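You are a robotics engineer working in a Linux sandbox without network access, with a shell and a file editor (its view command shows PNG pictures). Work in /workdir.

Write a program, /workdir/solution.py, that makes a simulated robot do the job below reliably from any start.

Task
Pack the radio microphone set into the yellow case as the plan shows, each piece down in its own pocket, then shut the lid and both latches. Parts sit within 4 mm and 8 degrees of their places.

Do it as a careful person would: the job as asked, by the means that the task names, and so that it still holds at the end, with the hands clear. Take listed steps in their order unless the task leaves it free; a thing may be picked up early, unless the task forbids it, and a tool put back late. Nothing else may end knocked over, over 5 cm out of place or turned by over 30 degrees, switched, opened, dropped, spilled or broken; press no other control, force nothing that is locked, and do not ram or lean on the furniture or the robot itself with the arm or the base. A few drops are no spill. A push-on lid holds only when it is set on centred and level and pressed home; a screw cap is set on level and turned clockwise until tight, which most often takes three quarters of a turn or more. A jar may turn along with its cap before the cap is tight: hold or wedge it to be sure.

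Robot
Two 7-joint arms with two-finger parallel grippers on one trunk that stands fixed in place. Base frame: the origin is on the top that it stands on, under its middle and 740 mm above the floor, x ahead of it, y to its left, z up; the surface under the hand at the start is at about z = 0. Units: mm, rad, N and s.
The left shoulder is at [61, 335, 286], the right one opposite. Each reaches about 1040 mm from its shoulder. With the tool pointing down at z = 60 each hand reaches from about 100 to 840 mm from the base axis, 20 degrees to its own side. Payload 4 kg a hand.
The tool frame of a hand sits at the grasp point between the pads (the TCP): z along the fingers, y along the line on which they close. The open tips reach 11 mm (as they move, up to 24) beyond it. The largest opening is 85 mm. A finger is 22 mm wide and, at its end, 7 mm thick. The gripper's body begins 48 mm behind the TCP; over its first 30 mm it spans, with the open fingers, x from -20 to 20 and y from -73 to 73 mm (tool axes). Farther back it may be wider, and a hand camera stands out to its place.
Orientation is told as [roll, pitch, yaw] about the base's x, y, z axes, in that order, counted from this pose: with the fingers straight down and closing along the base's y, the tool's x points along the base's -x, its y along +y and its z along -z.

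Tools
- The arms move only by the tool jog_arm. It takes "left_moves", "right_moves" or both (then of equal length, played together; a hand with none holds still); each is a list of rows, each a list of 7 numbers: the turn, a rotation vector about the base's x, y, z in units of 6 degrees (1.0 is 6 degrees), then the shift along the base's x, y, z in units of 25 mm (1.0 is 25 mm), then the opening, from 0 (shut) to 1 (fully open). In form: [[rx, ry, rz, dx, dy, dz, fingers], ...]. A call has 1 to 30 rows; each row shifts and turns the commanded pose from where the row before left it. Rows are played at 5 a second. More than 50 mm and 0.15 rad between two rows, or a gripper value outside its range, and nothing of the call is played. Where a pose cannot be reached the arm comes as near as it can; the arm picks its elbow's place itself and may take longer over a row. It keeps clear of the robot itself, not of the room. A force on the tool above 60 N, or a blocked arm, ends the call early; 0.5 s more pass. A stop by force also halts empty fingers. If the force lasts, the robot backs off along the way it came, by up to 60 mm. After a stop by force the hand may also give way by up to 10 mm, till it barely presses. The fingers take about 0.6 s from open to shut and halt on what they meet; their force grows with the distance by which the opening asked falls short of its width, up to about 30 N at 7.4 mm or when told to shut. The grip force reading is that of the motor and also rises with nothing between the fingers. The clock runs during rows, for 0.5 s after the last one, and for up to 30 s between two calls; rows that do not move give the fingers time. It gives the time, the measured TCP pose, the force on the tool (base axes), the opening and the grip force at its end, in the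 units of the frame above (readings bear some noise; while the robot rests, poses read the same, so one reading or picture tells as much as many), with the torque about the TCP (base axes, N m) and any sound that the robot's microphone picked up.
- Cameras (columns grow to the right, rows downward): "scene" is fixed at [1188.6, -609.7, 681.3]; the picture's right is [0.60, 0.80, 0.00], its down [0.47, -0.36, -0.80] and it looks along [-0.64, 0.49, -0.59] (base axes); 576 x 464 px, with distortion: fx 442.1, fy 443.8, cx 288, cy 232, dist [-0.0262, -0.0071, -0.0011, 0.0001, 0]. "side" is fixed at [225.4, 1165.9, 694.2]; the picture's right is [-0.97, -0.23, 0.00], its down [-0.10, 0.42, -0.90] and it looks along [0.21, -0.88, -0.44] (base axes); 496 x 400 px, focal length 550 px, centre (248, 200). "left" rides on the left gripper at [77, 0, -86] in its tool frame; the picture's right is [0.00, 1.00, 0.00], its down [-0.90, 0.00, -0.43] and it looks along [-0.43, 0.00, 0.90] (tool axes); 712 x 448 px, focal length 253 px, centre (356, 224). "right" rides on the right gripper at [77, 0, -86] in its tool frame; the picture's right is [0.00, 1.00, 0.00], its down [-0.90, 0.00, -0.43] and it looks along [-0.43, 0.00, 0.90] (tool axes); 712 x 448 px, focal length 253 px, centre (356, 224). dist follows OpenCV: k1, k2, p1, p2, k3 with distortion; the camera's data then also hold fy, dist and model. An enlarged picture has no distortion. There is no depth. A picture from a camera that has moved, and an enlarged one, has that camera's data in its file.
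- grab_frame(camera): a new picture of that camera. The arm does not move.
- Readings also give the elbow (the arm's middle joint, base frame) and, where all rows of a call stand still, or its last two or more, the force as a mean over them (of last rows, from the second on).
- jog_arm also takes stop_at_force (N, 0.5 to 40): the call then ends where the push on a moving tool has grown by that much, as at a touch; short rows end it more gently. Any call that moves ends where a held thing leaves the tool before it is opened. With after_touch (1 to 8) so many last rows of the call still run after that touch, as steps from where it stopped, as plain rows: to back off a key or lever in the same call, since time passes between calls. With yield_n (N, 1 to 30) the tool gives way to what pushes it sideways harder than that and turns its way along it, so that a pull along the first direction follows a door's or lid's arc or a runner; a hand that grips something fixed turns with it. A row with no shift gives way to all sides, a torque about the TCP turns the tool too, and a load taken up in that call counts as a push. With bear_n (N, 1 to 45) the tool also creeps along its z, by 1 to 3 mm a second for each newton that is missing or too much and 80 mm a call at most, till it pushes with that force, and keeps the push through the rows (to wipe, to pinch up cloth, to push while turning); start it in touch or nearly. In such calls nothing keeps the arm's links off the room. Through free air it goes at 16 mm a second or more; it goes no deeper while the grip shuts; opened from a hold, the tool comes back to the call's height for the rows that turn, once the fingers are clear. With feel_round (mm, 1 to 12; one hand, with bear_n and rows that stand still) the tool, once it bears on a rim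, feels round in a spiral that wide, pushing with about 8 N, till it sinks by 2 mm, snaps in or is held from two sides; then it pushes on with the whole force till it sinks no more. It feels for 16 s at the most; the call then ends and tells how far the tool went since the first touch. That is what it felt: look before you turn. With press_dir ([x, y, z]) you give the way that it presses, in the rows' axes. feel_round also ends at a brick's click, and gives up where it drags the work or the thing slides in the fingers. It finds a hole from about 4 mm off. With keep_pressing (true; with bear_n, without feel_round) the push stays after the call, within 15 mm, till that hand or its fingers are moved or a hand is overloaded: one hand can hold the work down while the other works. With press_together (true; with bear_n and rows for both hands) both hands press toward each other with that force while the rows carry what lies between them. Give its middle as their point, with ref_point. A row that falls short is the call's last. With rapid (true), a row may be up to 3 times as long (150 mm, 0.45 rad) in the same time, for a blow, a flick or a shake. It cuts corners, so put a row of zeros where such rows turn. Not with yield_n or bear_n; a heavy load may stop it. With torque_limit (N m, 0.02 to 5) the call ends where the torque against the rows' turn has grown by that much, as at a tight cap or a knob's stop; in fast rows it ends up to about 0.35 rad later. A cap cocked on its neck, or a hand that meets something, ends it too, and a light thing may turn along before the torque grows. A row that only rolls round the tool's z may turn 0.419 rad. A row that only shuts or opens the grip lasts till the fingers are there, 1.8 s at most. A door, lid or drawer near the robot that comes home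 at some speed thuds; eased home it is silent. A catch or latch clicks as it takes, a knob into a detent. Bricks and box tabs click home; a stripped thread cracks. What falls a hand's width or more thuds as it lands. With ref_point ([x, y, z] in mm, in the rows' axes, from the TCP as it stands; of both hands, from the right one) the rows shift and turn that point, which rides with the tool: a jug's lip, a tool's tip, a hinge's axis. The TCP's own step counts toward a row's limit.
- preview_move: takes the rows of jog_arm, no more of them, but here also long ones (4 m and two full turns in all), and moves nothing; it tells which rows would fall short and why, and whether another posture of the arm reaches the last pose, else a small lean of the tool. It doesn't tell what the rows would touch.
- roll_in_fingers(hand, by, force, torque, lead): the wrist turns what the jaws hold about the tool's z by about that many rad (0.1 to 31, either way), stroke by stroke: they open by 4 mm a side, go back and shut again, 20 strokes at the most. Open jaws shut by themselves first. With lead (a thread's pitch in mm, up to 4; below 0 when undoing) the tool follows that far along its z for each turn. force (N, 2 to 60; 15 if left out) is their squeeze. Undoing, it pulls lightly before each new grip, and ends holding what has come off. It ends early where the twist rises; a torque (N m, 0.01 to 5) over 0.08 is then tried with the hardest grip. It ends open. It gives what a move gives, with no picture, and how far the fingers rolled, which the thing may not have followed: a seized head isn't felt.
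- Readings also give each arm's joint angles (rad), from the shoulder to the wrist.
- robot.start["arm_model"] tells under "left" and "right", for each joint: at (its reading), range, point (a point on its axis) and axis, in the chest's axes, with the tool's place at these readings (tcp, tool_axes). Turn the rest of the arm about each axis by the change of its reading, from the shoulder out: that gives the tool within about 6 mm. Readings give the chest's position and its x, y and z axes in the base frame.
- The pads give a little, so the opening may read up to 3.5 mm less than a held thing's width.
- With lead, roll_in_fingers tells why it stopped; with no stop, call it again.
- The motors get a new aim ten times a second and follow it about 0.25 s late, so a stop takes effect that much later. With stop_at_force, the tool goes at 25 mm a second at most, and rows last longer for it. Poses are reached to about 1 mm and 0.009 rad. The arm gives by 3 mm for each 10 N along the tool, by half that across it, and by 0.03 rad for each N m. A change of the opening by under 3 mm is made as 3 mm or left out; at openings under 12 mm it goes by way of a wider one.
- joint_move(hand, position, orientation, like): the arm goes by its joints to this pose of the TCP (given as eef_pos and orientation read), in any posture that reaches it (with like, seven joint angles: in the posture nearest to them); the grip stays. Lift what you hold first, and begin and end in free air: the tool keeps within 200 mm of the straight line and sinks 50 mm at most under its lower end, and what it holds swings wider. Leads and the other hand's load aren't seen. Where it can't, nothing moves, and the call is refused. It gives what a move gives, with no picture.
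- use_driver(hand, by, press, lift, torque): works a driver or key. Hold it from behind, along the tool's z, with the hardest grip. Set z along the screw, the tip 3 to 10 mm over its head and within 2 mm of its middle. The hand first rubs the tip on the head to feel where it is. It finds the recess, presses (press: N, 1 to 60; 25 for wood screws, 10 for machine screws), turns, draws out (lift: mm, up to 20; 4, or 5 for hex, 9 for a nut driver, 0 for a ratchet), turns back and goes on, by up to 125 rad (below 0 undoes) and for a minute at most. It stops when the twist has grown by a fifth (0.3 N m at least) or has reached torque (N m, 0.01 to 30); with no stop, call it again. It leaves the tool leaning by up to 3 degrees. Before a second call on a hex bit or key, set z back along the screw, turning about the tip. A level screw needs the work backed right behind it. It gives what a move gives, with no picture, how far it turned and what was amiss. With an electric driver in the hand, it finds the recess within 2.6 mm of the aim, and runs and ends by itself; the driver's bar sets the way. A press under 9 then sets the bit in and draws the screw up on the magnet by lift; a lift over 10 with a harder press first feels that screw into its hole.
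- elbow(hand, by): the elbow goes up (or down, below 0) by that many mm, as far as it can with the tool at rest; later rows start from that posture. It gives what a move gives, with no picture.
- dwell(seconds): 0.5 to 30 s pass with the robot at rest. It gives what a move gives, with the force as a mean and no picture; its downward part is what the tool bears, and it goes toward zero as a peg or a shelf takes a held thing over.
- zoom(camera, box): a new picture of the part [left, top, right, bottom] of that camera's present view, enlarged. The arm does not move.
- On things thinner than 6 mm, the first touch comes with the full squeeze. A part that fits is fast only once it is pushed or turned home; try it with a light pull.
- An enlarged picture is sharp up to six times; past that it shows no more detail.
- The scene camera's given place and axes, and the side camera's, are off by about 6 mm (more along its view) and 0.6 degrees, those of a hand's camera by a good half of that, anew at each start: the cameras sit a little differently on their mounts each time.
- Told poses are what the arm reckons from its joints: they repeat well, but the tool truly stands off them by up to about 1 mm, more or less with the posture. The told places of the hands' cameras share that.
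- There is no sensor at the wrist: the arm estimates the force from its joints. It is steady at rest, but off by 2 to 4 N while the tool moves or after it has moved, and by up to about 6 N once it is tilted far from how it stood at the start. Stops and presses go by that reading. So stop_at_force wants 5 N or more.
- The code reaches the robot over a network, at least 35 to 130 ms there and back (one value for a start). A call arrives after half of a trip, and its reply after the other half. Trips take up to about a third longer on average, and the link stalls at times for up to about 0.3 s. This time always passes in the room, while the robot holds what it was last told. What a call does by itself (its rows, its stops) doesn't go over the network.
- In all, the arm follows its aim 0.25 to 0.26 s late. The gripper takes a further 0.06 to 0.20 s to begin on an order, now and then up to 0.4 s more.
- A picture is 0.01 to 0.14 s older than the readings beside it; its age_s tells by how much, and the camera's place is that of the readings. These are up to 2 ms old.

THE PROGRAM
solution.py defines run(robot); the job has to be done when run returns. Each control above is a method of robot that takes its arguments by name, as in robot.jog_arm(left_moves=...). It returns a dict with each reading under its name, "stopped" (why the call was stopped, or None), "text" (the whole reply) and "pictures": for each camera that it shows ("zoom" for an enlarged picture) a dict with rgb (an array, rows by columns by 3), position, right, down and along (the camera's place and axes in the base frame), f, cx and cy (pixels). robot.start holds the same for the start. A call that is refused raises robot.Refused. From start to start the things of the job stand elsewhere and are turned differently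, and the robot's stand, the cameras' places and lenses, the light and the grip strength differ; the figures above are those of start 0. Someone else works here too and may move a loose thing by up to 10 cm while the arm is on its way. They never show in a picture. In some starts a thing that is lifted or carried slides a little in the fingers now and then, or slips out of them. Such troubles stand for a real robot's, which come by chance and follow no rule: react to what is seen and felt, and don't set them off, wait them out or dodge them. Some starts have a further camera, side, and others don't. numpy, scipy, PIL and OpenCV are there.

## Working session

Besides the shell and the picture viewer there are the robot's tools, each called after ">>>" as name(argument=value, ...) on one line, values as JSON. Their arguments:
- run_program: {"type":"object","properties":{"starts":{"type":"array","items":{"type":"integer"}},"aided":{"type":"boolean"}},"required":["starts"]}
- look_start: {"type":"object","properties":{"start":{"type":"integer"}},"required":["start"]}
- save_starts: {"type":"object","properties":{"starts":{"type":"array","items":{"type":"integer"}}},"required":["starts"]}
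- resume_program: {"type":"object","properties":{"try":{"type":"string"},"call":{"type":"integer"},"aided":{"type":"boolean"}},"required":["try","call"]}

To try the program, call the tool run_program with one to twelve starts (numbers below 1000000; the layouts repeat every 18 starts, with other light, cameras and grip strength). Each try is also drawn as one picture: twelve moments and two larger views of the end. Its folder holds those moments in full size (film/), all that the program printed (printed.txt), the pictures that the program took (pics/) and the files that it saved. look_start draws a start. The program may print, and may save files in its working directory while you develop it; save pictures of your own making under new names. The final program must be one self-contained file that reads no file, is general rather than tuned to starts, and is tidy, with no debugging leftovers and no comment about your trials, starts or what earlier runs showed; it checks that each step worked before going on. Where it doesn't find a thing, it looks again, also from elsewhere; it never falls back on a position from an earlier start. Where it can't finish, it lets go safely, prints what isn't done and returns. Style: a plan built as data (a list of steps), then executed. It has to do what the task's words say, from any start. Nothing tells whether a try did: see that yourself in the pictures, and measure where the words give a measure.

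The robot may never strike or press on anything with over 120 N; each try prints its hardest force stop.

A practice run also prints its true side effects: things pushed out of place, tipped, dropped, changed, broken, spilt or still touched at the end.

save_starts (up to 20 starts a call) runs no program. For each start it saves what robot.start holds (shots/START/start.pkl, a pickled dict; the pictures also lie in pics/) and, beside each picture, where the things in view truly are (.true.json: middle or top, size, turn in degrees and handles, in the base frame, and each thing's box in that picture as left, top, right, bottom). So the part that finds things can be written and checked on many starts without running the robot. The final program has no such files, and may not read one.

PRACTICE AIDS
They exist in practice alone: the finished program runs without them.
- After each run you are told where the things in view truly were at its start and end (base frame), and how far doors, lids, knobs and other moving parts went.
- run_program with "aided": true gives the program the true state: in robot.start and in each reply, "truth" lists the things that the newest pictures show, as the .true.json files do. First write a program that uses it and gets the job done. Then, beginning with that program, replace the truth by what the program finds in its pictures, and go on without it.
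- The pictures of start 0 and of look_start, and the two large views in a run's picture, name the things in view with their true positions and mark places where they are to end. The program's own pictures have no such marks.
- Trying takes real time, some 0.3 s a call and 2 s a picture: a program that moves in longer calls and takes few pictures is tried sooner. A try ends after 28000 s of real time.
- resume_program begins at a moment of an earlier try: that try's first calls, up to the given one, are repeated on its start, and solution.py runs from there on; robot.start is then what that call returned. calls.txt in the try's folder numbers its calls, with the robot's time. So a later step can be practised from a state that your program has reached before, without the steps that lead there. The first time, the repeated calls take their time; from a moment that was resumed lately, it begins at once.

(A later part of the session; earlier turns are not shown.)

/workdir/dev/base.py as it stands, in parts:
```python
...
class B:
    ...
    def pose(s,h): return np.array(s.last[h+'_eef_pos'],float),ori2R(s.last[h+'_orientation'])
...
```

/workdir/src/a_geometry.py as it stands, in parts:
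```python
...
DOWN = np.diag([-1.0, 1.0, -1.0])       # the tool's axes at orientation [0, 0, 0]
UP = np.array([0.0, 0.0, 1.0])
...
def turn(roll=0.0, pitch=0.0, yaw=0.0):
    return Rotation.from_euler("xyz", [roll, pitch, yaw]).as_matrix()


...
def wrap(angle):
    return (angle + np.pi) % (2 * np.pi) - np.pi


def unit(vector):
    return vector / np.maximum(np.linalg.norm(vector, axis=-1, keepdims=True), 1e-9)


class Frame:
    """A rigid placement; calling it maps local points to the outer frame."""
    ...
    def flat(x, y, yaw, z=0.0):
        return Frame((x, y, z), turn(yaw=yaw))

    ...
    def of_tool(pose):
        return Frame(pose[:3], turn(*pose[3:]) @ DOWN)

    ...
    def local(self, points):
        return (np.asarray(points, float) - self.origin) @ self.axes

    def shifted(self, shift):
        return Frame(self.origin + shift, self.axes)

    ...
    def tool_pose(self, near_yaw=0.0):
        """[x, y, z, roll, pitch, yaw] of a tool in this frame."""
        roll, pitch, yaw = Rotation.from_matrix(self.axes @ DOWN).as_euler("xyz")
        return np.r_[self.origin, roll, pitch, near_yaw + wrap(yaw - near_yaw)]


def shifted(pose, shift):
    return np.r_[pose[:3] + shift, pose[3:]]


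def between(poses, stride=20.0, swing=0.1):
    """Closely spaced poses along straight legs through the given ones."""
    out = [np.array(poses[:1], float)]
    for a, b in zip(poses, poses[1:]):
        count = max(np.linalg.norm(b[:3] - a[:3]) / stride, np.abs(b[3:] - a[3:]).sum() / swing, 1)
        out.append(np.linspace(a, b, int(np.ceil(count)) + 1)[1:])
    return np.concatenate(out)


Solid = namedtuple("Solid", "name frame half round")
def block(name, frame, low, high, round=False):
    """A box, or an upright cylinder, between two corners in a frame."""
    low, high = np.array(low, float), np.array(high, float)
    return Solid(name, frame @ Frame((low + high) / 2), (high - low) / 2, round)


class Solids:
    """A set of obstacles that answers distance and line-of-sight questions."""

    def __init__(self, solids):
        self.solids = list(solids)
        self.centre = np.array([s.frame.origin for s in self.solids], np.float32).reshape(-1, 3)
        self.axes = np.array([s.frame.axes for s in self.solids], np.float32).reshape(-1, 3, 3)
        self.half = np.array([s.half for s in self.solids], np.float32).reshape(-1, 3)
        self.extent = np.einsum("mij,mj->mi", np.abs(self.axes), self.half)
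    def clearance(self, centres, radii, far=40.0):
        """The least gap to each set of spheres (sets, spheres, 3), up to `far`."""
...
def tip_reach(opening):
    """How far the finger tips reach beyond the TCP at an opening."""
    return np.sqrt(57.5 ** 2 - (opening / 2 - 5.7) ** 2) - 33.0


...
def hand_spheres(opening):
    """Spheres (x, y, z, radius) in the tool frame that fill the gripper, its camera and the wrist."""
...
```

```bash
cd /workdir && cat > src/b_things.py <<'E'
# ---------------------------------------------------------------- the set, the case, the plan and the stand
# Case frame: origin on the table under the case's middle, x along the hinge, -y toward the latches.
# Piece frame: origin in the piece's middle, z up and x along its print (a microphone's head at +x).

FOAM_TOP, POCKET_FLOOR, CHANNEL_FLOOR, RIM = 46.0, 25.0, 37.5, 62.0
LID_OPEN, LATCH_OPEN = np.radians(100), np.radians(70)
LID_DEPTH = 48.0
SHEET_LEAN = np.radians(62)
MIC_RADIUS = 15.0

Kind = namedtuple("Kind", "name form size tint bevel label text")
RECEIVER = Kind("receiver", "box", (140, 42, 64), "pale", 3.0, (60, 16), "RECEIVER")
ADAPTER = Kind("mains adapter", "box", (70, 36, 56), "pale", 3.0, None, "12 V")
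RED_PACK = Kind("red belt pack", "box", (58, 22, 66), "red", 2.6, (46.4, 13.6), "PACK 1")
BLUE_PACK = Kind("blue belt pack", "box", (58, 22, 66), "blue", 2.6, (46.4, 13.6), "PACK 2")
CELL = Kind("spare cell", "box", (36, 20, 58), "green", 2.4, (28.8, 12.4), "3.7 V")
TIN = Kind("lapel tin", "round", (42, 42, 52), "gold", 0.0, (28.5, 14), "LAPEL")
WINDSHIELD = Kind("windshield", "round", (42, 42, 60), "orange", 0.0, None, None)
RED_MIC = Kind("red microphone", "mic", (202, 48, 42), "red", 0.0, None, None)
BLUE_MIC = Kind("blue microphone", "mic", (202, 48, 42), "blue", 0.0, None, None)
THE_SET = [RED_MIC, BLUE_MIC, RED_PACK, BLUE_PACK, CELL, CELL, WINDSHIELD, WINDSHIELD, RECEIVER, ADAPTER, TIN]

Pocket = namedtuple("Pocket", "name kinds x y yaw")
POCKETS = [
    Pocket("rear microphone pocket", (RED_MIC, BLUE_MIC), -40.7, -29.2, np.pi),
    Pocket("front microphone pocket", (BLUE_MIC, RED_MIC), 41.6, -83.2, 0.0),
    Pocket("right windshield pocket", (WINDSHIELD,), 118.7, -29.1, 0.0),
    Pocket("left windshield pocket", (WINDSHIELD,), -117.8, -83.2, 0.0),
    Pocket("adapter pocket", (ADAPTER,), 46.6, 77.0, 0.0),
    Pocket("tin pocket", (TIN,), 120.8, 77.0, 0.0),
    Pocket("receiver pocket", (RECEIVER,), -74.9, 77.0, 0.0),
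    Pocket("outer cell pocket", (CELL,), 108.7, 23.0, 0.0),
    Pocket("inner cell pocket", (CELL,), 42.4, 23.0, 0.0),
    Pocket("outer belt pack pocket", (RED_PACK, BLUE_PACK), -113.5, 23.0, 0.0),
    Pocket("inner belt pack pocket", (BLUE_PACK, RED_PACK), -33.7, 23.0, 0.0),
]


def seat(pocket):
    """Where a piece sits in its pocket, in the case frame."""
    kind = pocket.kinds[0]
    height = CHANNEL_FLOOR + MIC_RADIUS if kind.form == "mic" else POCKET_FLOOR + kind.size[2] / 2
    return Frame.flat(pocket.x, pocket.y, pocket.yaw, height)


def on_table(kind, x, y, yaw):
    """The frame of a piece that rests on the table the right way up."""
    if kind.form == "mic":
        return Frame((x, y, 19.0), turn(pitch=-0.039, yaw=yaw))
    return Frame.flat(x, y, yaw, kind.size[2] / 2)


class Piece:
    def __init__(self, kind, frame):
        self.kind, self.frame = kind, frame
        self.pocket = None

    def solids(self):
        name, half = self.kind.name, np.array(self.kind.size) / 2
        if self.kind.form == "mic":
            return [rod(name, *self.frame([(x0, 0, 0), (x1, 0, 0)]), radius)
                    for x0, x1, radius in ((-101, 51, MIC_RADIUS), (51, 63, 24), (63, 101, 20))]
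        return [block(name, self.frame, -half, half, self.kind.form == "round")]

    def skin(self):
        """Small spheres spread over the piece, in its own frame."""
        spheres = []
        for solid in Piece(self.kind, Frame()).solids():
            grid = np.array(list(itertools.product(*(np.linspace(-1, 1, int(half // 12) + 2) for half in solid.half))))
            if solid.round:
                grid[:, :2] /= np.maximum(np.linalg.norm(grid[:, :2], axis=1, keepdims=True), 1)
            spheres.append(np.c_[solid.frame(grid * (solid.half - 3)), np.full(len(grid), 3.0)])
        return np.concatenate(spheres)


def lid_frame(angle):
    return Frame((0, 125, RIM), turn(roll=-angle))


def latch_frame(x, angle):
    return Frame((x, -131, 22), turn(roll=angle))


class Case:
    def __init__(self, frame):
        self.frame = frame
        self.lid = LID_OPEN
        self.latches = {100.0: LATCH_OPEN, -100.0: LATCH_OPEN}

    def solids(self):
        base, lid = self.frame, self.frame @ lid_frame(self.lid)
        out = [block("foam", base, (-165, -125, 0), (165, 125, FOAM_TOP - 2)),
               block("lid", lid, (-165, -250, 33), (165, 0, LID_DEPTH + 2)),
               block("lid", lid, (-125, -257, 0), (125, -250, 16)),
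               block("tab", lid, (-35, -278, 22), (35, -250, 30))]
        for x0, y0, x1, y1 in ((-165, -125, 165, -118), (-165, 118, 165, 125), (-165, -125, -158, 125), (158, -125, 165, 125)):
            out.append(block("wall", base, (x0, y0, 0), (x1, y1, RIM)))
            out.append(block("lid", lid, (x0, y0 - 125, 0), (x1, y1 - 125, LID_DEPTH)))
        for x, angle in self.latches.items():
            out.append(block("latch", base @ latch_frame(x, angle), (-18, -25, 0), (18, 3, 60)))
            out.append(block("ribs", base, (x - 28, -137, 0), (x + 28, -125, RIM)))
        return out


def sheet_frame(board):
    """The plan's sheet: origin in the middle of its lower edge, y up its face."""
    return board @ Frame((0, -96.5, 0), turn(roll=SHEET_LEAN))


def board_solids(board):
    return [block("plan", sheet_frame(board), (-213, 0, -12), (213, 303, 3)),
            block("plan", board, (-213, -20, 0), (213, 100, 130)),
            block("plan", board, (-213, 30, 0), (213, 70, 240))]


TABLE = block("table", Frame(), (-2000, -2000, -100), (2000, 2000, 0))
MAST = [rod("mast", (-10, 0, 0), (-10, 0, 120), 50),
        block("mast", Frame(), (-112, -27, 98), (82, 27, 122)),
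        rod("mast", (0, 0, 120), (-170, 0, 900), 24)]
E
python3 - <<'E'
p='/workdir/src/a_geometry.py'; s=open(p).read()
s=s.replace('''class Solids:''','''def rod(name, a, b, radius):
    """A cylinder between two points."""
    a, b = np.array(a, float), np.array(b, float)
    along = unit(b - a)
    across = unit(np.cross(along, np.eye(3)[np.argmin(np.abs(along))]))
    frame = Frame((a + b) / 2, np.c_[across, np.cross(along, across), along])
    return Solid(name, frame, np.array([radius, radius, np.linalg.norm(b - a) / 2]), True)


class Solids:''')
s=s.replace('''def between(poses''','''def tool_axes(poses):
    return Rotation.from_euler("xyz", poses[:, 3:]).as_matrix() @ DOWN


def between(poses''')
open(p,'w').write(s)
E
cat > src/c_arm.py <<'E'
# ---------------------------------------------------------------- arms and routes

WRIST = 310.0                                                       # from the TCP back to the wrist
JOINT_SPARE = np.array([0.15, 0.1, 0.15, 0.05, 0.15, 0.06, 0.12])   # kept from the ends of the joints' ranges
ELBOW_BEND = 0.3                                                    # the least bend of a stretched arm
ROUTE_GAP, LINK_GAP = 22.0, 14.0
TRAVEL_HEIGHTS = (170.0, 230.0, 310.0, 410.0, 480.0)

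Route = namedtuple("Route", "poses joints")


class Arm:
    """An arm's kinematics, and how its controller follows a path of the tool."""

    def __init__(self, side, start):
        model = start["arm_model"][side]
        chest = Frame(start["chest position"], np.transpose(start["chest axes"]))
        self.at = np.array(model["at"])
        self.points = chest(model["point"])
        self.hinges = unit(np.array(model["axis"]) @ chest.axes.T)
        self.tool = chest @ Frame(model["tcp"], np.transpose(model["tool_axes"]))
        self.low, self.high = np.transpose(model["range"]) + np.outer([1, -1], JOINT_SPARE)
        self.low[3] = ELBOW_BEND
        self.skew = np.cross(np.eye(3), self.hinges[:, None])
        self.square = self.skew @ self.skew
        self.shoulder = np.r_[self.points[0, :2], self.points[1, 2]]
        self.base = rod("arm base", self.shoulder * (1, 1, 0), self.shoulder + 50 * UP, 48)
        self.swing = np.sign(self.hinges[0, 2])                      # the first joint's sense about z
        self.twist = -np.sign(self.hinges[6] @ self.tool.axes[:, 2])  # the last joint's, with the fingers down

    def forward(self, joints):
        """The joints' points and axes, the TCP and the tool's axes."""
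        change = (joints - self.at)[:, None, None]
        turns = np.eye(3) + np.sin(change) * self.skew + (1 - np.cos(change)) * self.square
        total = np.empty((8, 3, 3))
        total[0] = np.eye(3)
        for i in range(7):
            np.dot(total[i], turns[i], out=total[i + 1])
        links = np.diff(np.r_[np.zeros((1, 3)), self.points, self.tool.origin[None]], axis=0)
        points = np.cumsum(np.einsum("nij,nj->ni", total, links), axis=0)
        return points[:7], np.einsum("nij,nj->ni", total[:7], self.hinges), points[7], total[7] @ self.tool.axes

    def correction(self, joints, origin, axes):
        """The least change of the joints toward a tool frame, the error before it, and the free motions."""
        points, hinges, tcp, now = self.forward(joints)
        off = axes @ now.T
        error = np.r_[(origin - tcp) / 300, (off - off.T)[[2, 0, 1], [1, 2, 0]] / 2]
        lever = (tcp - points) / 300
        sweep = hinges[:, [1, 2, 0]] * lever[:, [2, 0, 1]] - hinges[:, [2, 0, 1]] * lever[:, [1, 2, 0]]
        jacobian = np.r_[sweep.T, hinges.T]
        inverse = np.linalg.solve(jacobian @ jacobian.T + 3e-4 * np.eye(6), jacobian).T
        return inverse @ error, np.linalg.norm(error), np.eye(7) - inverse @ jacobian

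    def follow(self, joints, poses):
        """The joint angles along closely spaced poses, or None where the arm cannot keep to them."""
        low, high = np.minimum(self.low, joints - 0.02), np.maximum(self.high, joints + 0.02)
        track = []
        for origin, axes in zip(poses[:, :3], tool_axes(poses)):
            change, error, _ = self.correction(joints, origin, axes)
            joints = joints + change
            if error > 0.2 or np.abs(change).max() > 0.35 or (joints < low).any() or (joints > high).any():
                return None
            track.append(joints)
        return np.array(track)

    def bearing(self, pose):
        return np.arctan2(*(self.wrist(pose) - self.shoulder)[1::-1])

    def wrist(self, pose):
        return pose[:3] - WRIST * Frame.of_tool(pose).axes[:, 2]

    def stretch(self, pose):
        return np.linalg.norm(self.wrist(pose) - self.shoulder)

    def posture(self, pose):
        """The joint angles with the elbow on top for a pose, or None."""
        bearing, frame = self.bearing(pose), Frame.of_tool(pose)
        best = None
        for last in (0.0, 2.1, -2.1):
            joints = np.array([self.swing * bearing, 0.5, 0, 1.4, 0, 1.2, last])
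            if np.trace(self.forward(joints)[3].T @ frame.axes) < 0.5:
                continue
            for step in range(40):
                change, error, free = self.correction(joints, frame.origin, frame.axes)
                if step < 32:
                    change = change + free @ (0.4 * np.array([self.swing * bearing - joints[0], 0, -joints[2], 0, 0, 0, 0]))
                joints = joints + change * min(1, 0.4 / max(np.abs(change).max(), 1e-9))
            joints[::2] = wrap(joints[::2])
            if error < 0.01 and (joints > self.low).all() and (joints < self.high).all():
                best = joints
                break
        return best

    def link_centres(self, track):
        """Points along the upper arm and the forearm, for each set of joint angles."""
        share = np.linspace(0, 1, 9)[:, None]
        out = []
        for joints in track:
            shoulder, elbow, wrist = self.forward(joints)[0][[1, 3, 5]]
            out.append(np.r_[shoulder + share[2:] * (elbow - shoulder), elbow + share[1:] * (wrist - elbow)])
        return np.array(out)

    def solids(self, joints, opening):
        """The whole arm as an obstacle."""
        points, _, tcp, axes = self.forward(joints)
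        tool = Frame(tcp, axes)
        corners = [points[1], points[3], points[5], tool((0, 0, -100))]
        links = [rod("arm", a - 30 * unit(b - a), b + 30 * unit(b - a), 50) for a, b in zip(corners, corners[1:])]
        return [self.base, *links,
                block("arm", tool, (-20, -opening / 2 - 14, -45), (20, opening / 2 + 14, tip_reach(opening))),
                block("arm", tool, (-22, -76, -100), (22, 76, -20)),
                block("arm", tool, (0, -52, -170), (103, 52, -76))]


class Space:
    """The room that one arm has to move in."""

    def __init__(self, arm, solids):
        self.arm = arm
        self.for_links = Solids(solids)
        self.for_hand = Solids([*solids, arm.base])

    def gaps(self, poses, spheres):
        """The clearance of spheres that ride on the tool, at each pose."""
        centres = np.einsum("nij,kj->nki", tool_axes(poses), spheres[:, :3]) + poses[:, None, :3]
        return self.for_hand.clearance(centres, spheres[:, 3])

    def trace(self, joints, poses):
        """The joint angles after straight legs through poses, or None if the arm jams or its links hit something."""
        track = self.arm.follow(joints, between(poses))
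        if track is None:
            return None
        gaps = self.for_links.clearance(self.arm.link_centres(np.r_[track[:-1:2], track[-1:]]), 50.0)
        return track[-1] if gaps.min() >= min(LINK_GAP, gaps[0] - 1) else None

    def free(self, poses, spheres):
        """Whether the hand keeps well clear on the way; near the ends it may be as close as it is there."""
        way = between(poses)
        gaps = self.gaps(way, spheres)
        run = np.r_[0, np.cumsum(np.linalg.norm(np.diff(way[:, :3], axis=0), axis=1))]
        need = np.minimum(ROUTE_GAP, np.minimum(gaps[0] - 2 + 0.1 * run, gaps[-1] - 2 + 0.1 * (run[-1] - run)))
        return gaps[-1] > 0 and (gaps >= need).all()

    def windings(self, joints, start, goal):
        """The goal with each yaw that the wrist can turn to from here."""
        swing = self.arm.bearing(goal) - self.arm.bearing(start)
        turns = sorted(wrap(goal[5] - start[5]) + 2 * np.pi * np.arange(-1, 2), key=abs)
        return [np.r_[goal[:5], start[5] + by] for by in turns
                if abs(joints[6] + self.arm.twist * (by - swing)) < np.pi + 0.6]

    def ways(self, start, goal):
        """Lists of corner poses from start to goal, short and low ones first."""
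        top = max(start[2], goal[2])
        across = unit(np.cross(UP, goal[:3] - start[:3]))
        outs = [unit(self.arm.wrist(pose) - pose[:3]) for pose in (start, goal)]
        found = [(0.0, [start, goal])]
        for height in [top] + [h for h in TRAVEL_HEIGHTS if h > top + 20]:
            rises = [(UP, UP)] + ([outs] if min(outs[0][2], outs[1][2]) < 0.99 else [])
            for first, last in rises:
                a = shifted(start, first * (height - start[2]) / first[2])
                b = shifted(goal, last * (height - goal[2]) / last[2])
                middle = (a + b) / 2
                options = [(0, []), (60, [np.r_[b[:3], a[3:]]]), (60, [np.r_[a[:3], b[3:]]])]
                options += [(abs(side), [shifted(middle, side * across)]) for side in (90, -90, 180, -180, 300, -300)]
                found += [(1 + 2 * (height - top) + extra, [start, a, *via, b, goal]) for extra, via in options]
        return [poses for _, poses in sorted(found, key=lambda way: way[0])]

    def route(self, joints, start, goal, spheres, patience=8):
        """A clear way that the arm can follow, or None."""
        goals = self.windings(joints, start, goal)
        for options in zip(*(self.ways(start, end) for end in goals)):
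            for poses in options:
                if self.free(poses, spheres):
                    arrival = self.trace(joints, poses)
                    if arrival is not None:
                        return Route(poses[1:], arrival)
                    patience -= 1
                    if not patience:
                        return None
        return None
E
cat > dev/lib.py <<'E'
import glob,sys,pickle,json
def load(upto='zz'):
    src=''.join(open(f).read()+'\n\n' for f in sorted(glob.glob('/workdir/src/*.py')) if f.split('/')[-1]<=upto)
    open('/tmp/joined.py','w').write(src)
    g={'__name__':'sol'}; exec(compile(src,'/tmp/joined.py','exec'),g); return g
NAMES={'radio receiver':'RECEIVER','mains adapter':'ADAPTER','lapel tin':'TIN','red belt pack':'RED_PACK','blue belt pack':'BLUE_PACK','spare cell':'CELL','windshield':'WINDSHIELD','red vocal microphone':'RED_MIC','blue vocal microphone':'BLUE_MIC'}
def truth(s):
    T={}
    for f in glob.glob(f'/workdir/shots/{s%18}/pics/*.true.json'):
        for t in json.load(open(f))['things']: T[(t['name'],tuple(t['centre']))]=t
    return list(T.values())
E
cat > dev/t1.py <<'E'
import sys; sys.path.insert(0,'/workdir/dev')
from lib import *
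globals().update(load())
for s in range(18): print(s,sorted(t['name'] for t in truth(s) if t['name'] not in NAMES and 'case' not in t['name']),sum(t['name'] in NAMES for t in truth(s)),[(t['centre'],t['size']) for t in truth(s) if t['name'] not in NAMES and 'case' not in t['name'] and 'plan' not in t['name']])
d=pickle.load(open('/workdir/shots/0/start.pkl','rb'))
for h in('left','right'):
    a=Arm(h,d); q=np.array(d[h+'_joint angles']); print(a.forward(q)[2].round(1),d[h+'_eef_pos'],a.swing,a.twist,a.shoulder)
    for yaw in(1,2,3,4,5):
        print(a.posture(np.array([400,0,100,0,0,yaw])))
    t=time.time(); w=between([np.r_[d[h+'_eef_pos'],0,0,0],np.r_[400,0,100,0,0,1 if h=='left' else -1]]); tr=a.follow(q,w); print(len(w),time.time()-t,tr[-1].round(2))
E
python3 dev/t1.py
```

```text
0 ['packing plan'] 11 []
1 ['packing plan'] 11 []
2 ['packing plan'] 11 []
3 ['packing plan'] 11 []
4 ['packing plan'] 11 []
5 ['packing plan'] 11 []
6 ['packing plan'] 11 []
7 ['packing plan'] 11 []
8 ['packing plan'] 11 []
9 ['packing plan'] 11 []
10 ['packing plan'] 11 []
11 ['packing plan'] 11 []
12 ['packing plan'] 11 []
13 ['packing plan'] 11 []
14 [] 11 []
15 [] 11 []
16 ['packing plan'] 11 []
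17 ['packing plan'] 11 []
[534.9  93.7 258.4] [535.2, 94.0, 258.4] -1.0 -1.0 [ 60.1 330.  285.7]
[ 7.68573451e-01  6.25617133e-01  1.08119923e-03  1.70805690e+00
 -8.45418235e-04  8.07924300e-01  1.37451518e+00]
[ 7.68781573e-01  6.25688185e-01  1.16484758e-03  1.70790615e+00
 -9.13189480e-04  8.08003790e-01  3.74421587e-01]
[ 7.68845106e-01  6.25831158e-01  1.24974501e-03  1.70760546e+00
 -9.81682185e-04  8.08161441e-01 -6.25526026e-01]
[ 7.68864388e-01  6.25907593e-01  1.49932087e-03  1.70743821e+00
 -1.18356033e-03  8.08252656e-01 -1.62520372e+00]
[ 7.68435158e-01  6.25864299e-01  1.09592889e-03  1.70754131e+00
 -8.56692744e-04  8.08192730e-01 -2.62532713e+00]
13 0.001377105712890625 [ 0.61  0.64 -0.24  1.7   0.2   0.82  1.2 ]
[ 361.1 -284.1  350.4] [360.9, -284.6, 350.5] 1.0 1.0 [  60.1 -330.   285.7]
[ 7.68445091e-01  6.25790569e-01  1.19184935e-03  1.70768076e+00
 -9.88469621e-04  8.07940661e-01 -2.90839979e+00]
[ 7.68598588e-01  6.25859064e-01  1.30629555e-03  1.70753437e+00
 -1.08128940e-03  8.08018700e-01 -1.90839651e+00]
[ 7.68749692e-01  6.25842321e-01  1.36020175e-03  1.70756757e+00
 -1.12495314e-03  8.08002354e-01 -9.08473733e-01]
[ 7.68717228e-01  6.25757603e-01  1.23969336e-03  1.70774796e+00
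 -1.02720206e-03  8.07906577e-01  9.13936564e-02]
[ 7.68590339e-01  6.25680172e-01  1.14581496e-03  1.70791232e+00
 -9.51043092e-04  8.07819529e-01  1.09139194e+00]Traceback (most recent call last):
  File "/workdir/dev/t1.py", line 10, in <module>
    t=time.time(); w=between([np.r_[d[h+'_eef_pos'],0,0,0],np.r_[400,0,100,0,0,1 if h=='left' else -1]]); tr=a.follow(q,w); print(len(w),time.time()-t,tr[-1].round(2))
                                                                                                                                                       ~~^^^^
TypeError: 'NoneType' object is not subscriptable
```

```bash
cd /workdir && cat >> src/b_things.py <<'E'


class Scene:
    """What is known of the things on the table."""

    def __init__(self):
        self.case = self.board = None
        self.pieces = []
        self.clutter = []

    def solids(self, without=None):
        out = [TABLE, *MAST, *self.clutter]
        out += self.case.solids() if self.case else []
        out += board_solids(self.board) if self.board else []
        for piece in self.pieces:
            if piece.pocket:
                piece.frame = self.case.frame @ piece.seat
            if piece is not without:
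                out += piece.solids()
        return out
E
sed -i 's/        self.pocket = None$/        self.pocket = self.seat = None/' src/b_things.py
cat > src/d_grasps.py <<'E'
# ---------------------------------------------------------------- choosing how to take and place a piece

HOVER = 75.0            # how far above its grasp the hand looks at a piece, and how far it lifts it
CARRY_BOTTOM = 104.0    # the height of a carried piece's underside over the case
LET_GO = 8.0            # how much wider than the piece the fingers open in the case
TILTS = np.radians([0, 12, -12, 24, -24, 36, -36, 46, -46])

Grasp = namedtuple("Grasp", "frame width cost")
Target = namedtuple("Target", "frame cost")
Transfer = namedtuple("Transfer", "hand grasp target opening rise")


def grasp_at(centre, heading, tilt, width, below):
    """The tool frame whose pads straddle a point and reach that far below it."""
    axes = turn(pitch=tilt, yaw=heading) @ DOWN
    beyond = (below - 11 * abs(np.sin(tilt))) / np.cos(tilt)
    return Frame(centre - axes[:, 2] * (tip_reach(width) - beyond), axes)


def grasps(piece):
    """The ways to take a piece from above, in its own frame."""
    kind = piece.kind
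    length, width, height = kind.size
    if kind.form == "mic":
        centre, below, sides = (15, 0, 0), 6.5, [(0, 2 * MIC_RADIUS, 0), (180, 2 * MIC_RADIUS, 0.3)]
    elif kind.form == "round":
        centre, below = (0, 0, height / 2 - (23 if kind is WINDSHIELD else 12)), 11
        sides = [(heading, width, 0) for heading in range(0, 360, 30)]
    else:
        centre, below, sides = (0, 0, height / 2 - 13), 13, [(0, width, 0), (180, width, 0)]
        sides += [(90, length, 2.5), (270, length, 2.5)] if length <= 70 else []
    return [Grasp(grasp_at(np.array(centre, float), np.radians(heading), tilt, span, below + 3 * abs(tilt) * (kind.form != "mic")),
                  span, cost + (tilt / 0.3) ** 2)
            for heading, span, cost in sides for tilt in TILTS if kind.form != "mic" or abs(tilt) < 0.5]


def seats(pocket):
    """The ways a piece fits its pocket, in the case frame; print reads as on the plan where it can."""
    kind = pocket.kinds[0]
    step = {"mic": 360, "box": 180, "round": 30}[kind.form]
    return [Target(seat(pocket) @ Frame.flat(0, 0, np.radians(angle)), 9.0 * bool(angle and kind.text))
            for angle in range(0, 360, step)]


def over(pose, kind, target):
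    """The pose above a place at which a carried piece clears everything in the case."""
    return shifted(pose, UP * (CARRY_BOTTOM - target.origin[2] + kind.size[2] / 2))


def stroke_gaps(space, strokes, opening):
    """The hand's least clearance along each of some straight strokes (from, to)."""
    share = np.array([0, 0.12, 0.3, 0.55, 1])[:, None]
    poses = np.concatenate([a + share * (b - a) for a, b in strokes])
    return space.gaps(poses, hand_spheres(opening)).reshape(len(strokes), -1).min(1)


def reach_cost(arm, *poses):
    stretches = [arm.stretch(pose) for pose in poses]
    if min(stretches) < 255 or max(stretches) > 726:
        return np.inf
    return max(0, max(stretches) - 680) / 20 + max(0, 300 - min(stretches)) / 20


def crowding(gap, least):
    return np.inf if gap < least else 12 / (gap + 1)


def transfers(hand, solids, piece, targets):
    """(cost, transfer) for each way in which the hand has room to take the piece and to set it down."""
    arm = hand.arm
    before, after = Space(arm, solids + piece.solids()), Space(arm, solids)
    skin, found = piece.skin(), []
    for grasp in grasps(piece):
        take = (piece.frame @ grasp.frame).tool_pose()
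        rises = [UP] + ([unit(arm.wrist(take) - take[:3])] if abs(take[4]) > 0.1 else [])
        strokes = [(take, shifted(take, HOVER * rise / rise[2])) for rise in rises]
        reaches = [reach_cost(arm, *stroke) for stroke in strokes]
        if min(reaches) == np.inf:
            continue
        if len(rises) > 1:
            lifted = piece.frame(skin[:, :3]) + np.outer([15, 35, 55, 75], rises[1] / rises[1][2])[:, None]
            reaches[1] += 1 + crowding(after.for_hand.clearance(lifted, skin[:, 3]).min(), 5)
        takes = []
        for spare in (28, 15):
            opening = min(grasp.width + spare, FULL_OPENING)
            near, own = stroke_gaps(after, strokes, opening), stroke_gaps(before, strokes, opening)
            takes += [(reach + crowding(gap, 3) + 20 / spare, opening, rise)
                      for reach, gap, touch, rise in zip(reaches, near, own, rises) if touch > 2]
        takes = [option for option in takes if option[0] < np.inf]
        if not takes:
            continue
        puts = [(target.frame @ grasp.frame).tool_pose() for target in targets]
        strokes = [(put, over(put, piece.kind, target.frame)) for put, target in zip(puts, targets)]
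        for target, stroke, gap in zip(targets, strokes, stroke_gaps(after, strokes, grasp.width + LET_GO)):
            cost = grasp.cost + target.cost + reach_cost(arm, *stroke) + crowding(gap, 1.0)
            cost += np.linalg.norm(take[:3] - arm.shoulder) / 250 + np.linalg.norm(take[:3] - stroke[0][:3]) / 100
            if cost < np.inf:
                found += [(cost + extra, Transfer(hand, grasp, target.frame, opening, rise))
                          for extra, opening, rise in sorted(takes, key=lambda option: option[0])[:2]]
    return found


def load_spheres(piece, held, opening):
    """The hand with a piece in it; held is the piece's frame in the tool's."""
    skin = piece.skin()
    return np.r_[hand_spheres(opening), np.c_[held(skin[:, :3]), skin[:, 3]]]


def rehearse(transfer, piece, solids):
    """The route to the piece, if the arm can go through the whole transfer from where it is."""
    hand, grasp = transfer.hand, transfer.grasp
    before, after = Space(hand.arm, solids + piece.solids()), Space(hand.arm, solids)
    take = (piece.frame @ grasp.frame).tool_pose()
    put = (transfer.target @ grasp.frame).tool_pose()
    lift = HOVER * transfer.rise / transfer.rise[2]
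    way_in = before.route(hand.joints, hand.aim, shifted(take, lift), hand_spheres(transfer.opening))
    if way_in is None:
        return None
    hover = way_in.poses[-1]
    joints = after.trace(way_in.joints, [hover, shifted(hover, -lift), hover])
    if joints is None:
        return None
    above = over(put, piece.kind, transfer.target)
    carry = after.route(joints, hover, above, load_spheres(piece, grasp.frame.inverse(), grasp.width))
    if carry is None:
        return None
    above = carry.poses[-1]
    down = np.r_[put[:3], above[3:]]
    if after.trace(carry.joints, [above, down, above]) is None:
        return None
    return way_in
E
cat > dev/t2.py <<'E'
import sys; sys.path.insert(0,'/workdir/dev')
from lib import *
globals().update(load())
class H: pass
def scene_of(T):
    sc=Scene()
    for t in T:
        x,y,_=t['centre']; yaw=np.radians(t.get('yaw',0))
        if t['name']=='yellow case': sc.case=Case(Frame.flat(x,y,yaw))
        if t['name']=='packing plan': sc.board=Frame.flat(x,y,yaw)
    for t in T:
        x,y,_=t['centre']; yaw=np.radians(t.get('yaw',0))
        if t['name'] in NAMES:
            k=globals()[NAMES[t['name']]]; sc.pieces.append(Piece(k,on_table(k,x,y,sc.case.frame.yaw if k is WINDSHIELD else yaw)))
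    sc.board=sc.board or Frame.flat(440,-570,2.35)
    return sc
def park(h):
    s=np.sign(h.arm.shoulder[1]); p=np.r_[h.arm.shoulder+(170,280*s,180),0,0,0]; p[5]=h.arm.bearing(p)+np.pi; return p
if __name__=='__main__':
  for s in eval(sys.argv[1]):
    d=pickle.load(open(f'/workdir/shots/{s}/start.pkl','rb')); sc=scene_of(truth(s)); hands=[]
    for n in('left','right'):
        h=H(); h.side=n; h.arm=Arm(n,d); h.aim=park(h); h.joints=h.arm.posture(h.aim); h.parked=h.arm.solids(h.joints,85); hands.append(h)
    out=[]; T0=time.time()
    for pk in POCKETS:
        t0=time.time(); opts=[]
        for p in sc.pieces:
            if p.kind is pk.kinds[0] and not p.pocket:
                tg=[Target(sc.case.frame@t.frame,t.cost) for t in seats(pk)]
                for h,o in(hands,hands[::-1]):
                    so=sc.solids(p)+o.parked; opts+=[(c,t,p,so) for c,t in transfers(h,so,p,tg)]
        opts.sort(key=lambda o:o[0]); t1=time.time()
        for i,(c,t,p,so) in enumerate(opts[:60]):
            r=rehearse(t,p,so)
            if r: break
        else:
            print(s,pk.name,'FAIL',len(opts),round(time.time()-t0,1),[(p.frame.origin.round(),sc.case.frame.local(p.frame.origin).round(),np.degrees(p.frame.yaw).round()) for p in sc.pieces if p.kind is pk.kinds[0] and not p.pocket]); continue
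        take=(p.frame@t.grasp.frame).tool_pose(); flip=abs(wrap(t.target.yaw-sc.case.frame.yaw-pk.yaw))>0.1 and p.kind.text
        out.append(f"{p.kind.name[-7:]}:{t.hand.side[0]}{np.degrees(take[4]):.0f}{'F' if flip else ''}{'W' if t.grasp.width>p.kind.size[1] else ''} c{c:.0f}"+(f" #{i}" if i else '')+(f' {time.time()-t0:.0f}s' if time.time()-t0>2 else ''))
        p.pocket=pk; p.seat=sc.case.frame.inverse()@t.target
    print(s,' | '.join(out),round(time.time()-T0))
E
python3 dev/t2.py "range(18)"
```

```text
(no output)
```

```bash
cd /workdir && sed -i "s/exec(compile(src,'\/tmp\/joined.py','exec'),g); return g/exec(compile(src,'\/tmp\/joined.py','exec'),g); g['G']=g; return {k:v for k,v in g.items() if k!='__name__'}/" dev/lib.py && OMP_NUM_THREADS=1 python3 dev/t2.py "range(18)"
```

```text
0 tin pocket FAIL 42 2.6 [(array([ 161., -148.,   26.]), array([108., 218.,  26.]), np.float64(93.0))]
0 rophone:r-14 c11 | rophone:l-14 c9 | dshield:l0 c6 3s | dshield:r0 c6 | adapter:r0 c7 | eceiver:r12 c8 #2 | re cell:l0 c7 | re cell:r-24 c15 | lt pack:l12 c9 | lt pack:r0 c8 8
1 rear microphone pocket FAIL 8 0.2 [(array([ 808., -257.,   19.]), array([-318., -184.,   19.]), np.float64(-40.0))]
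1 rophone:l-14 c9 | dshield:r0 c8 | dshield:r0 c8 | adapter:l0 c6 | pel tin:r-12 c9 #5 | eceiver:r0 c6 | re cell:l-12 c8 #1 | re cell:r0 c9 | lt pack:r0 c9 #1 | lt pack:r-12W c11 #26 7
2 right windshield pocket FAIL 3406 4.0 [(array([ 656., -221.,   30.]), array([-242.,  -86.,   30.]), np.float64(134.0)), (array([150., 212.,  30.]), array([421., -23.,  30.]), np.float64(134.0))]
2 rophone:r-14 c11 | rophone:l-14 c9 | dshield:r0 c6 #4 | adapter:l0 c6 | pel tin:r24 c11 #35 2s | eceiver:r-12 c8 #2 | re cell:l0 c6 | re cell:r0 c8 | lt pack:r0 c10 | lt pack:r0 c8 11
3 adapter pocket FAIL 4 0.4 [(array([ 136., -113.,   28.]), array([174., 194.,  28.]), np.float64(99.0))]
3 rophone:r-14 c12 | rophone:l-14 c9 | dshield:r0 c7 | dshield:r0 c7 | pel tin:l0 c6 #1 | eceiver:r12 c10 | re cell:r0 c9 | re cell:r12 c11 #6 | lt pack:l12 c9 | lt pack:r-12 c8 #2 6
4 rear microphone pocket FAIL 8 0.1 [(array([ 761., -183.,   19.]), array([-321., -204.,   19.]), np.float64(-45.0))]
4 right windshield pocket FAIL 4258 4.0 [(array([ 503., -358.,   30.]), array([-268.,  103.,   30.]), np.float64(134.0)), (array([176., 164.,  30.]), array([335., -25.,  30.]), np.float64(134.0))]
4 adapter pocket FAIL 116 2.9 [(array([-40., 157.,  28.]), array([480., 136.,  28.]), np.float64(-146.0))]
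4 rophone:l-14 c9 | dshield:r0 c7 2s | pel tin:r0 c6 | eceiver:r0 c8 | re cell:l12 c9 #15 | re cell:l-12 c9 #8 | lt pack:l0 c8 | lt pack:r12 c10 13
5 rear microphone pocket FAIL 8 0.2 [(array([ 793., -235.,   19.]), array([-327., -185.,   19.]), np.float64(-47.0))]
5 left windshield pocket FAIL 2292 2.8 [(array([231., 205.,  30.]), array([381., -98.,  30.]), np.float64(135.0))]
5 rophone:l-14 c9 | dshield:l0 c7 #8 3s | adapter:l0 c6 #2 | pel tin:l12 c8 #6 | eceiver:r0 c7 | re cell:l0 c8 | re cell:r-12 c8 #2 | lt pack:r0 c8 | lt pack:r12 c11 9
6 left windshield pocket FAIL 1484 2.3 [(array([ 679., -438.,   30.]), array([-447.,   48.,   30.]), np.float64(134.0))]
6 outer belt pack pocket FAIL 4 0.9 [(array([ 97., -38.,  33.]), array([245., 189.,  33.]), np.float64(120.0))]
6 rophone:r-14 c10 | rophone:l-26 c13 #6 | dshield:l0 c5 2s | adapter:l12 c8 | pel tin:l12 c7 #5 | eceiver:r0 c7 | re cell:l12 c7 | re cell:r0 c10 | lt pack:r0 c9 9
7 inner cell pocket FAIL 28 1.7 [(array([ -8., -87.,  29.]), array([299., 292.,  29.]), np.float64(-133.0))]
7 outer belt pack pocket FAIL 0 0.2 [(array([  92., -229.,   33.]), array([126., 309.,  33.]), np.float64(-6.0))]
7 rophone:r-14 c11 | rophone:l-14 c9 | dshield:l-12 c7 #1 2s | dshield:r0 c6 | adapter:l12FW c18 #26 | pel tin:l0 c5 | eceiver:r24 c12 | re cell:r0W c11 | lt pack:r0 c7 9
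8 right windshield pocket FAIL 3619 3.5 [(array([ 636., -364.,   30.]), array([-372.,   57.,   30.]), np.float64(140.0)), (array([  8., 192.,  30.]), array([467.,  35.,  30.]), np.float64(140.0))]
8 inner belt pack pocket FAIL 4 0.4 [(array([ 320., -365.,   33.]), array([-130.,  261.,   33.]), np.float64(60.0))]
8 rophone:r-14 c11 | rophone:l-14 c10 | dshield:r0 c8 | adapter:r0 c7 | pel tin:l0 c6 | eceiver:r0 c7 | re cell:r0 c6 #1 | re cell:r0 c9 | lt pack:r-24FW c23 #56 10
9 rophone:r-26 c13 | rophone:l-14 c9 | dshield:l0 c5 2s | dshield:r0 c7 | adapter:l24 c9 #2 | pel tin:l12 c6 | eceiver:r-12 c7 #1 | re cell:l12 c8 | re cell:r0 c9 | lt pack:r12W c16 #8 | lt pack:r0 c8 7
10 rophone:r-14 c11 | rophone:l-14 c9 | dshield:l0 c6 2s | dshield:r0 c7 | adapter:r12 c9 #2 | pel tin:l0 c7 | eceiver:r0 c6 | re cell:l0 c8 | re cell:r-12 c8 #2 | lt pack:r0W c12 #12 | lt pack:r-24 c12 7
11 rear microphone pocket FAIL 8 0.2 [(array([ 783., -233.,   19.]), array([-319., -179.,   19.]), np.float64(-47.0))]
11 rophone:l-14 c9 | dshield:l-12 c9 | dshield:r12 c9 | adapter:l0 c7 | pel tin:r-12 c8 #16 | eceiver:r-12 c8 #11 | re cell:l-24 c10 #3 | re cell:r0 c9 | lt pack:l12 c11 #3 | lt pack:r0 c9 6
12 rear microphone pocket FAIL 8 0.2 [(array([ 794., -238.,   19.]), array([-327., -170.,   19.]), np.float64(-52.0))]
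12 left windshield pocket FAIL 866 2.3 [(array([ 642., -217.,   30.]), array([-207.,  -76.,   30.]), np.float64(134.0))]
12 rophone:l-14 c9 | dshield:l0 c6 2s | adapter:l24 c10 #2 | pel tin:l-12 c8 #6 | eceiver:r-12 c7 #2 | re cell:l0 c8 | re cell:r12 c12 | lt pack:r0 c8 | lt pack:r0 c9 8
13 rophone:r-14 c11 | rophone:l-14 c9 | dshield:r0 c8 #3 3s | dshield:r12 c7 #40 3s | adapter:l-36FW c24 #4 | pel tin:r0 c6 #2 | eceiver:r0 c7 | re cell:r-12W c8 | re cell:r0 c7 | lt pack:r0 c8 | lt pack:r12 c11 8
14 receiver pocket FAIL 6 0.1 [(array([ 830., -438.,   32.]), array([-497.,  -16.,   32.]), np.float64(60.0))]
14 inner cell pocket FAIL 8 0.6 [(array([ 175., -190.,   29.]), array([160., 226.,  29.]), np.float64(-24.0))]
14 rophone:r26 c13 #2 | rophone:l-14 c9 | dshield:l-12 c7 | dshield:r12 c9 | adapter:l0 c6 | pel tin:r0 c7 | re cell:r12 c10 #2 | lt pack:l12 c8 | lt pack:r12 c7 #2 6
15 rophone:r10 c11 | rophone:l-14 c10 | dshield:l0 c7 2s | dshield:r12 c8 #28 | adapter:l0 c6 #2 | pel tin:r-12 c12 #54 3s | eceiver:r0 c6 | re cell:r0 c8 | re cell:r12 c9 | lt pack:l0 c8 | lt pack:r0 c9 9
16 rear microphone pocket FAIL 8 0.1 [(array([ 791., -272.,   19.]), array([-358., -150.,   19.]), np.float64(-42.0))]
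16 tin pocket FAIL 516 2.8 [(array([ 55., 217.,  26.]), array([514.,  -6.,  26.]), np.float64(-110.0))]
16 rophone:l-14 c10 | dshield:l0 c7 2s | dshield:r-12 c9 #5 | adapter:r0 c8 #6 | eceiver:r-12 c7 #2 | re cell:l0 c8 | re cell:r0 c9 | lt pack:r-12 c10 #4 | lt pack:r0 c10 9
17 rear microphone pocket FAIL 8 0.1 [(array([ 780., -223.,   19.]), array([-310., -184.,   19.]), np.float64(-41.0))]
17 left windshield pocket FAIL 214 2.9 [(array([ 444., -395.,   30.]), array([-194.,  175.,   30.]), np.float64(135.0))]
17 rophone:l-14 c9 | dshield:l0 c6 2s | adapter:l0 c6 | pel tin:l-24 c8 #18 | eceiver:r0 c8 | re cell:r0 c11 #4 | re cell:l-24 c10 #5 | lt pack:l12 c9 | lt pack:r-12 c11 9
```

```bash
cd /workdir && cat > dev/t3.py <<'E'
import sys; sys.path.insert(0,'/workdir/dev')
from t2 import *
import t2,collections
G=t2.G; LOG=[]
def follow(self,joints,poses):
    low, high = np.minimum(self.low, joints - 0.02), np.maximum(self.high, joints + 0.02)
    track = []
    for i,(origin, axes) in enumerate(zip(poses[:, :3], tool_axes(poses))):
        change, error, _ = self.correction(joints, origin, axes)
        joints = joints + change
        if error > 0.2 or np.abs(change).max() > 0.35 or (joints < low).any() or (joints > high).any():
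            LOG.append(f"{'err' if error>.2 else 'fast' if np.abs(change).max()>.35 else 'q%d'%(1+np.argmax((joints<low)|(joints>high)))}@{i}/{len(poses)}{joints.round(1).tolist() if V else ''}"); return None
        track.append(joints)
    LOG.append('ok'); return np.array(track)
Arm.follow=follow
r0=Space.route
def route(self,*a,**k):
    LOG.append('ROUTE'); r=r0(self,*a,**k); LOG.append('+' if r else '-'); return r
Space.route=route
s=int(sys.argv[1]); pk=POCKETS[int(sys.argv[2])]; V=len(sys.argv)>4
d=pickle.load(open(f'/workdir/shots/{s}/start.pkl','rb')); sc=scene_of(truth(s)); hands=[]
for n in('left','right'):
    h=H(); h.side=n; h.arm=Arm(n,d); h.aim=park(h); h.joints=h.arm.posture(h.aim); h.parked=h.arm.solids(h.joints,85); hands.append(h)
opts=[]
for p in sc.pieces:
    if p.kind is pk.kinds[0]:
        tg=[Target(sc.case.frame@t.frame,t.cost) for t in seats(pk)]
        for h,o in(hands,hands[::-1]):
            so=sc.solids(p)+o.parked; opts+=[(c,t,p,so) for c,t in transfers(h,so,p,tg)]
opts.sort(key=lambda o:o[0])
for c,t,p,so in opts[:int(sys.argv[3])]:
    LOG.clear(); r=rehearse(t,p,so); f=lambda q:np.r_[q[:3],np.degrees(q[4:])].round().astype(int)
    print(round(c,1),t.hand.side,f((p.frame@t.grasp.frame).tool_pose()),f((t.target@t.grasp.frame).tool_pose()),t.opening,bool(r),' '.join(LOG)[:330])
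E
export OMP_NUM_THREADS=1; python3 dev/t3.py 4 0 6; python3 dev/t3.py 4 2 5 v;  python3 dev/t3.py 4 4 8; python3 dev/t3.py 0 5 8;  python3 dev/t3.py 14 6 6
```

```text
12.7 right [ 765 -187   39  -26  -45] [ 445 -107   72  -24  -46] 58.0 False ROUTE ok + ok
13.0 right [ 765 -187   39   26  135] [ 445 -107   72   24  134] 58.0 False ROUTE ok + ok
13.2 right [ 765 -187   39  -26  -45] [ 445 -107   72  -24  -46] 45.0 False ROUTE ok + ok
13.5 right [ 765 -187   39   26  135] [ 445 -107   72   24  134] 45.0 False ROUTE ok + ok
14.1 right [ 768 -190   38  -14  -45] [ 448 -111   72  -12  -46] 45.0 False ROUTE ok + ok
14.4 right [ 768 -190   38   14  135] [ 448 -111   72   12  134] 45.0 False ROUTE ok + ok
6.9 right [176 164  48   0 164] [329  12  73   0 164] 70 False ROUTE q6@21/59[-0.9, -0.5, -0.6, 1.6, -0.3, 2.0, -0.5] q6@19/67[-0.9, -0.5, -0.5, 1.6, -0.3, 2.0, -0.7] q6@27/67[-1.0, -0.5, -0.5, 1.6, -0.3, 2.0, 0.1] q6@15/60[-0.9, -0.5, -0.2, 1.7, -0.1, 2.0, -0.1] fast@28/60[-1.6, -0.2, -2.1, 1.3, -0.2, 1.8, -1.1] q6@14/64[-1.0, -0.5, -0.0, 1.7, -0.0, 2.0, 0.2] q6@43/64[0.9, 0.6, -0.9, 0.7, 
6.9 right [176 164  48   0 164] [329  12  73   0 -76] 70 False ROUTE q6@21/59[-0.9, -0.5, -0.6, 1.6, -0.3, 2.0, -0.5] q6@19/67[-0.9, -0.5, -0.5, 1.6, -0.3, 2.0, -0.7] q6@27/67[-1.0, -0.5, -0.5, 1.6, -0.3, 2.0, 0.1] q6@15/60[-0.9, -0.5, -0.2, 1.7, -0.1, 2.0, -0.1] fast@28/60[-1.6, -0.2, -2.1, 1.3, -0.2, 1.8, -1.1] q6@14/64[-1.0, -0.5, -0.0, 1.7, -0.0, 2.0, 0.2] q6@43/64[0.9, 0.6, -0.9, 0.7, 
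6.9 right [176 164  48   0 164] [329  12  73   0 -46] 70 False ROUTE q6@21/59[-0.9, -0.5, -0.6, 1.6, -0.3, 2.0, -0.5] q6@19/67[-0.9, -0.5, -0.5, 1.6, -0.3, 2.0, -0.7] q6@27/67[-1.0, -0.5, -0.5, 1.6, -0.3, 2.0, 0.1] q6@15/60[-0.9, -0.5, -0.2, 1.7, -0.1, 2.0, -0.1] fast@28/60[-1.6, -0.2, -2.1, 1.3, -0.2, 1.8, -1.1] q6@14/64[-1.0, -0.5, -0.0, 1.7, -0.0, 2.0, 0.2] q6@43/64[0.9, 0.6, -0.9, 0.7, 
6.9 right [176 164  48   0 164] [329  12  73   0 -16] 70 False ROUTE q6@21/59[-0.9, -0.5, -0.6, 1.6, -0.3, 2.0, -0.5] q6@19/67[-0.9, -0.5, -0.5, 1.6, -0.3, 2.0, -0.7] q6@27/67[-1.0, -0.5, -0.5, 1.6, -0.3, 2.0, 0.1] q6@15/60[-0.9, -0.5, -0.2, 1.7, -0.1, 2.0, -0.1] fast@28/60[-1.6, -0.2, -2.1, 1.3, -0.2, 1.8, -1.1] q6@14/64[-1.0, -0.5, -0.0, 1.7, -0.0, 2.0, 0.2] q6@43/64[0.9, 0.6, -0.9, 0.7, 
6.9 right [176 164  48   0 164] [329  12  73   0 104] 70 False ROUTE q6@21/59[-0.9, -0.5, -0.6, 1.6, -0.3, 2.0, -0.5] q6@19/67[-0.9, -0.5, -0.5, 1.6, -0.3, 2.0, -0.7] q6@27/67[-1.0, -0.5, -0.5, 1.6, -0.3, 2.0, 0.1] q6@15/60[-0.9, -0.5, -0.2, 1.7, -0.1, 2.0, -0.1] fast@28/60[-1.6, -0.2, -2.1, 1.3, -0.2, 1.8, -1.1] q6@14/64[-1.0, -0.5, -0.0, 1.7, -0.0, 2.0, 0.2] q6@43/64[0.9, 0.6, -0.9, 0.7, 
8.6 right [ -40  157   53    0 -146] [ 303 -114   78    0  134] 64 False ROUTE q6@15/60 q6@32/77 q6@19/61 q6@39/65 q6@51/71 -
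8.6 right [-40 157  53   0  34] [ 303 -114   78    0  -46] 64 False ROUTE q6@46/67 q6@45/67 q6@49/71 -
9.0 right [ -42  156   54   12 -146] [ 302 -112   79   12  134] 64 False ROUTE q6@22/61 q6@43/65 q6@53/71 -
9.0 right [-42 156  54 -12  34] [ 302 -112   79  -12  -46] 64 False ROUTE q6@43/71 -
9.1 right [-38 158  54  12  34] [ 305 -116   79   12  -46] 64 False ROUTE q6@21/70 q7@32/112 q6@46/69 q6@17/70 fast@38/70 q6@49/69 q6@47/70 q6@50/71 -
9.1 right [ -38  158   54  -12 -146] [ 305 -116   79  -12  134] 64 False ROUTE q6@14/60 q6@33/79 q6@17/61 q6@43/65 q6@49/71 -
9.2 right [ -40  157   53    0 -146] [ 303 -114   78    0  134] 51 False ROUTE q6@15/60 q6@32/77 q6@19/61 q6@39/65 q6@51/71 -
9.2 right [-40 157  53   0  34] [ 303 -114   78    0  -46] 51 False ROUTE q6@46/67 q6@45/67 q6@49/71 -
20.6 left [ 155 -148   53  -24    3] [269 -57  78 -24 127] 57 False ROUTE q6@19/67 q6@27/68 q6@22/72 -
20.7 left [ 155 -148   53  -24    3] [271 -55  78 -24 157] 57 False ROUTE q6@19/67 q6@27/68 q6@22/72 -
20.8 left [ 155 -148   53  -24    3] [265 -47  78 -24 -83] 57 False ROUTE q6@19/67 q6@27/68 q6@22/72 -
21.0 left [ 154 -153   52  -36   33] [274 -56  77 -36 157] 70 False ROUTE -
21.0 left [ 154 -153   52  -36   33] [271 -60  77 -36 127] 70 False ROUTE -
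21.2 left [ 155 -148   53  -24    3] [269 -57  78 -24 127] 70 False ROUTE q6@19/67 q6@27/68 q6@22/72 -
21.3 left [ 155 -148   53  -24    3] [271 -55  78 -24 157] 70 False ROUTE q6@19/67 q6@27/68 q6@22/72 -
21.4 left [ 155 -148   53  -24    3] [265 -47  78 -24 -83] 70 False ROUTE q6@19/67 q6@27/68 q6@22/72 -
20.3 right [ 826 -445   59  -46   60] [ 456 -237   84  -46  139] 70 False ROUTE ok + ok
20.3 right [ 826 -445   59   46 -120] [ 456 -237   84   46  -41] 70 False ROUTE ok + ok
20.9 right [ 826 -445   59  -46   60] [ 456 -237   84  -46  139] 57 False ROUTE ok + ok
20.9 right [ 826 -445   59   46 -120] [ 456 -237   84   46  -41] 57 False ROUTE ok + ok
28.4 right [ 826 -445   59  -46   60] [ 444 -226   84  -46  -41] 70 False ROUTE ok + ok
28.4 right [ 826 -445   59   46 -120] [ 444 -226   84   46  139] 70 False ROUTE ok + ok
```

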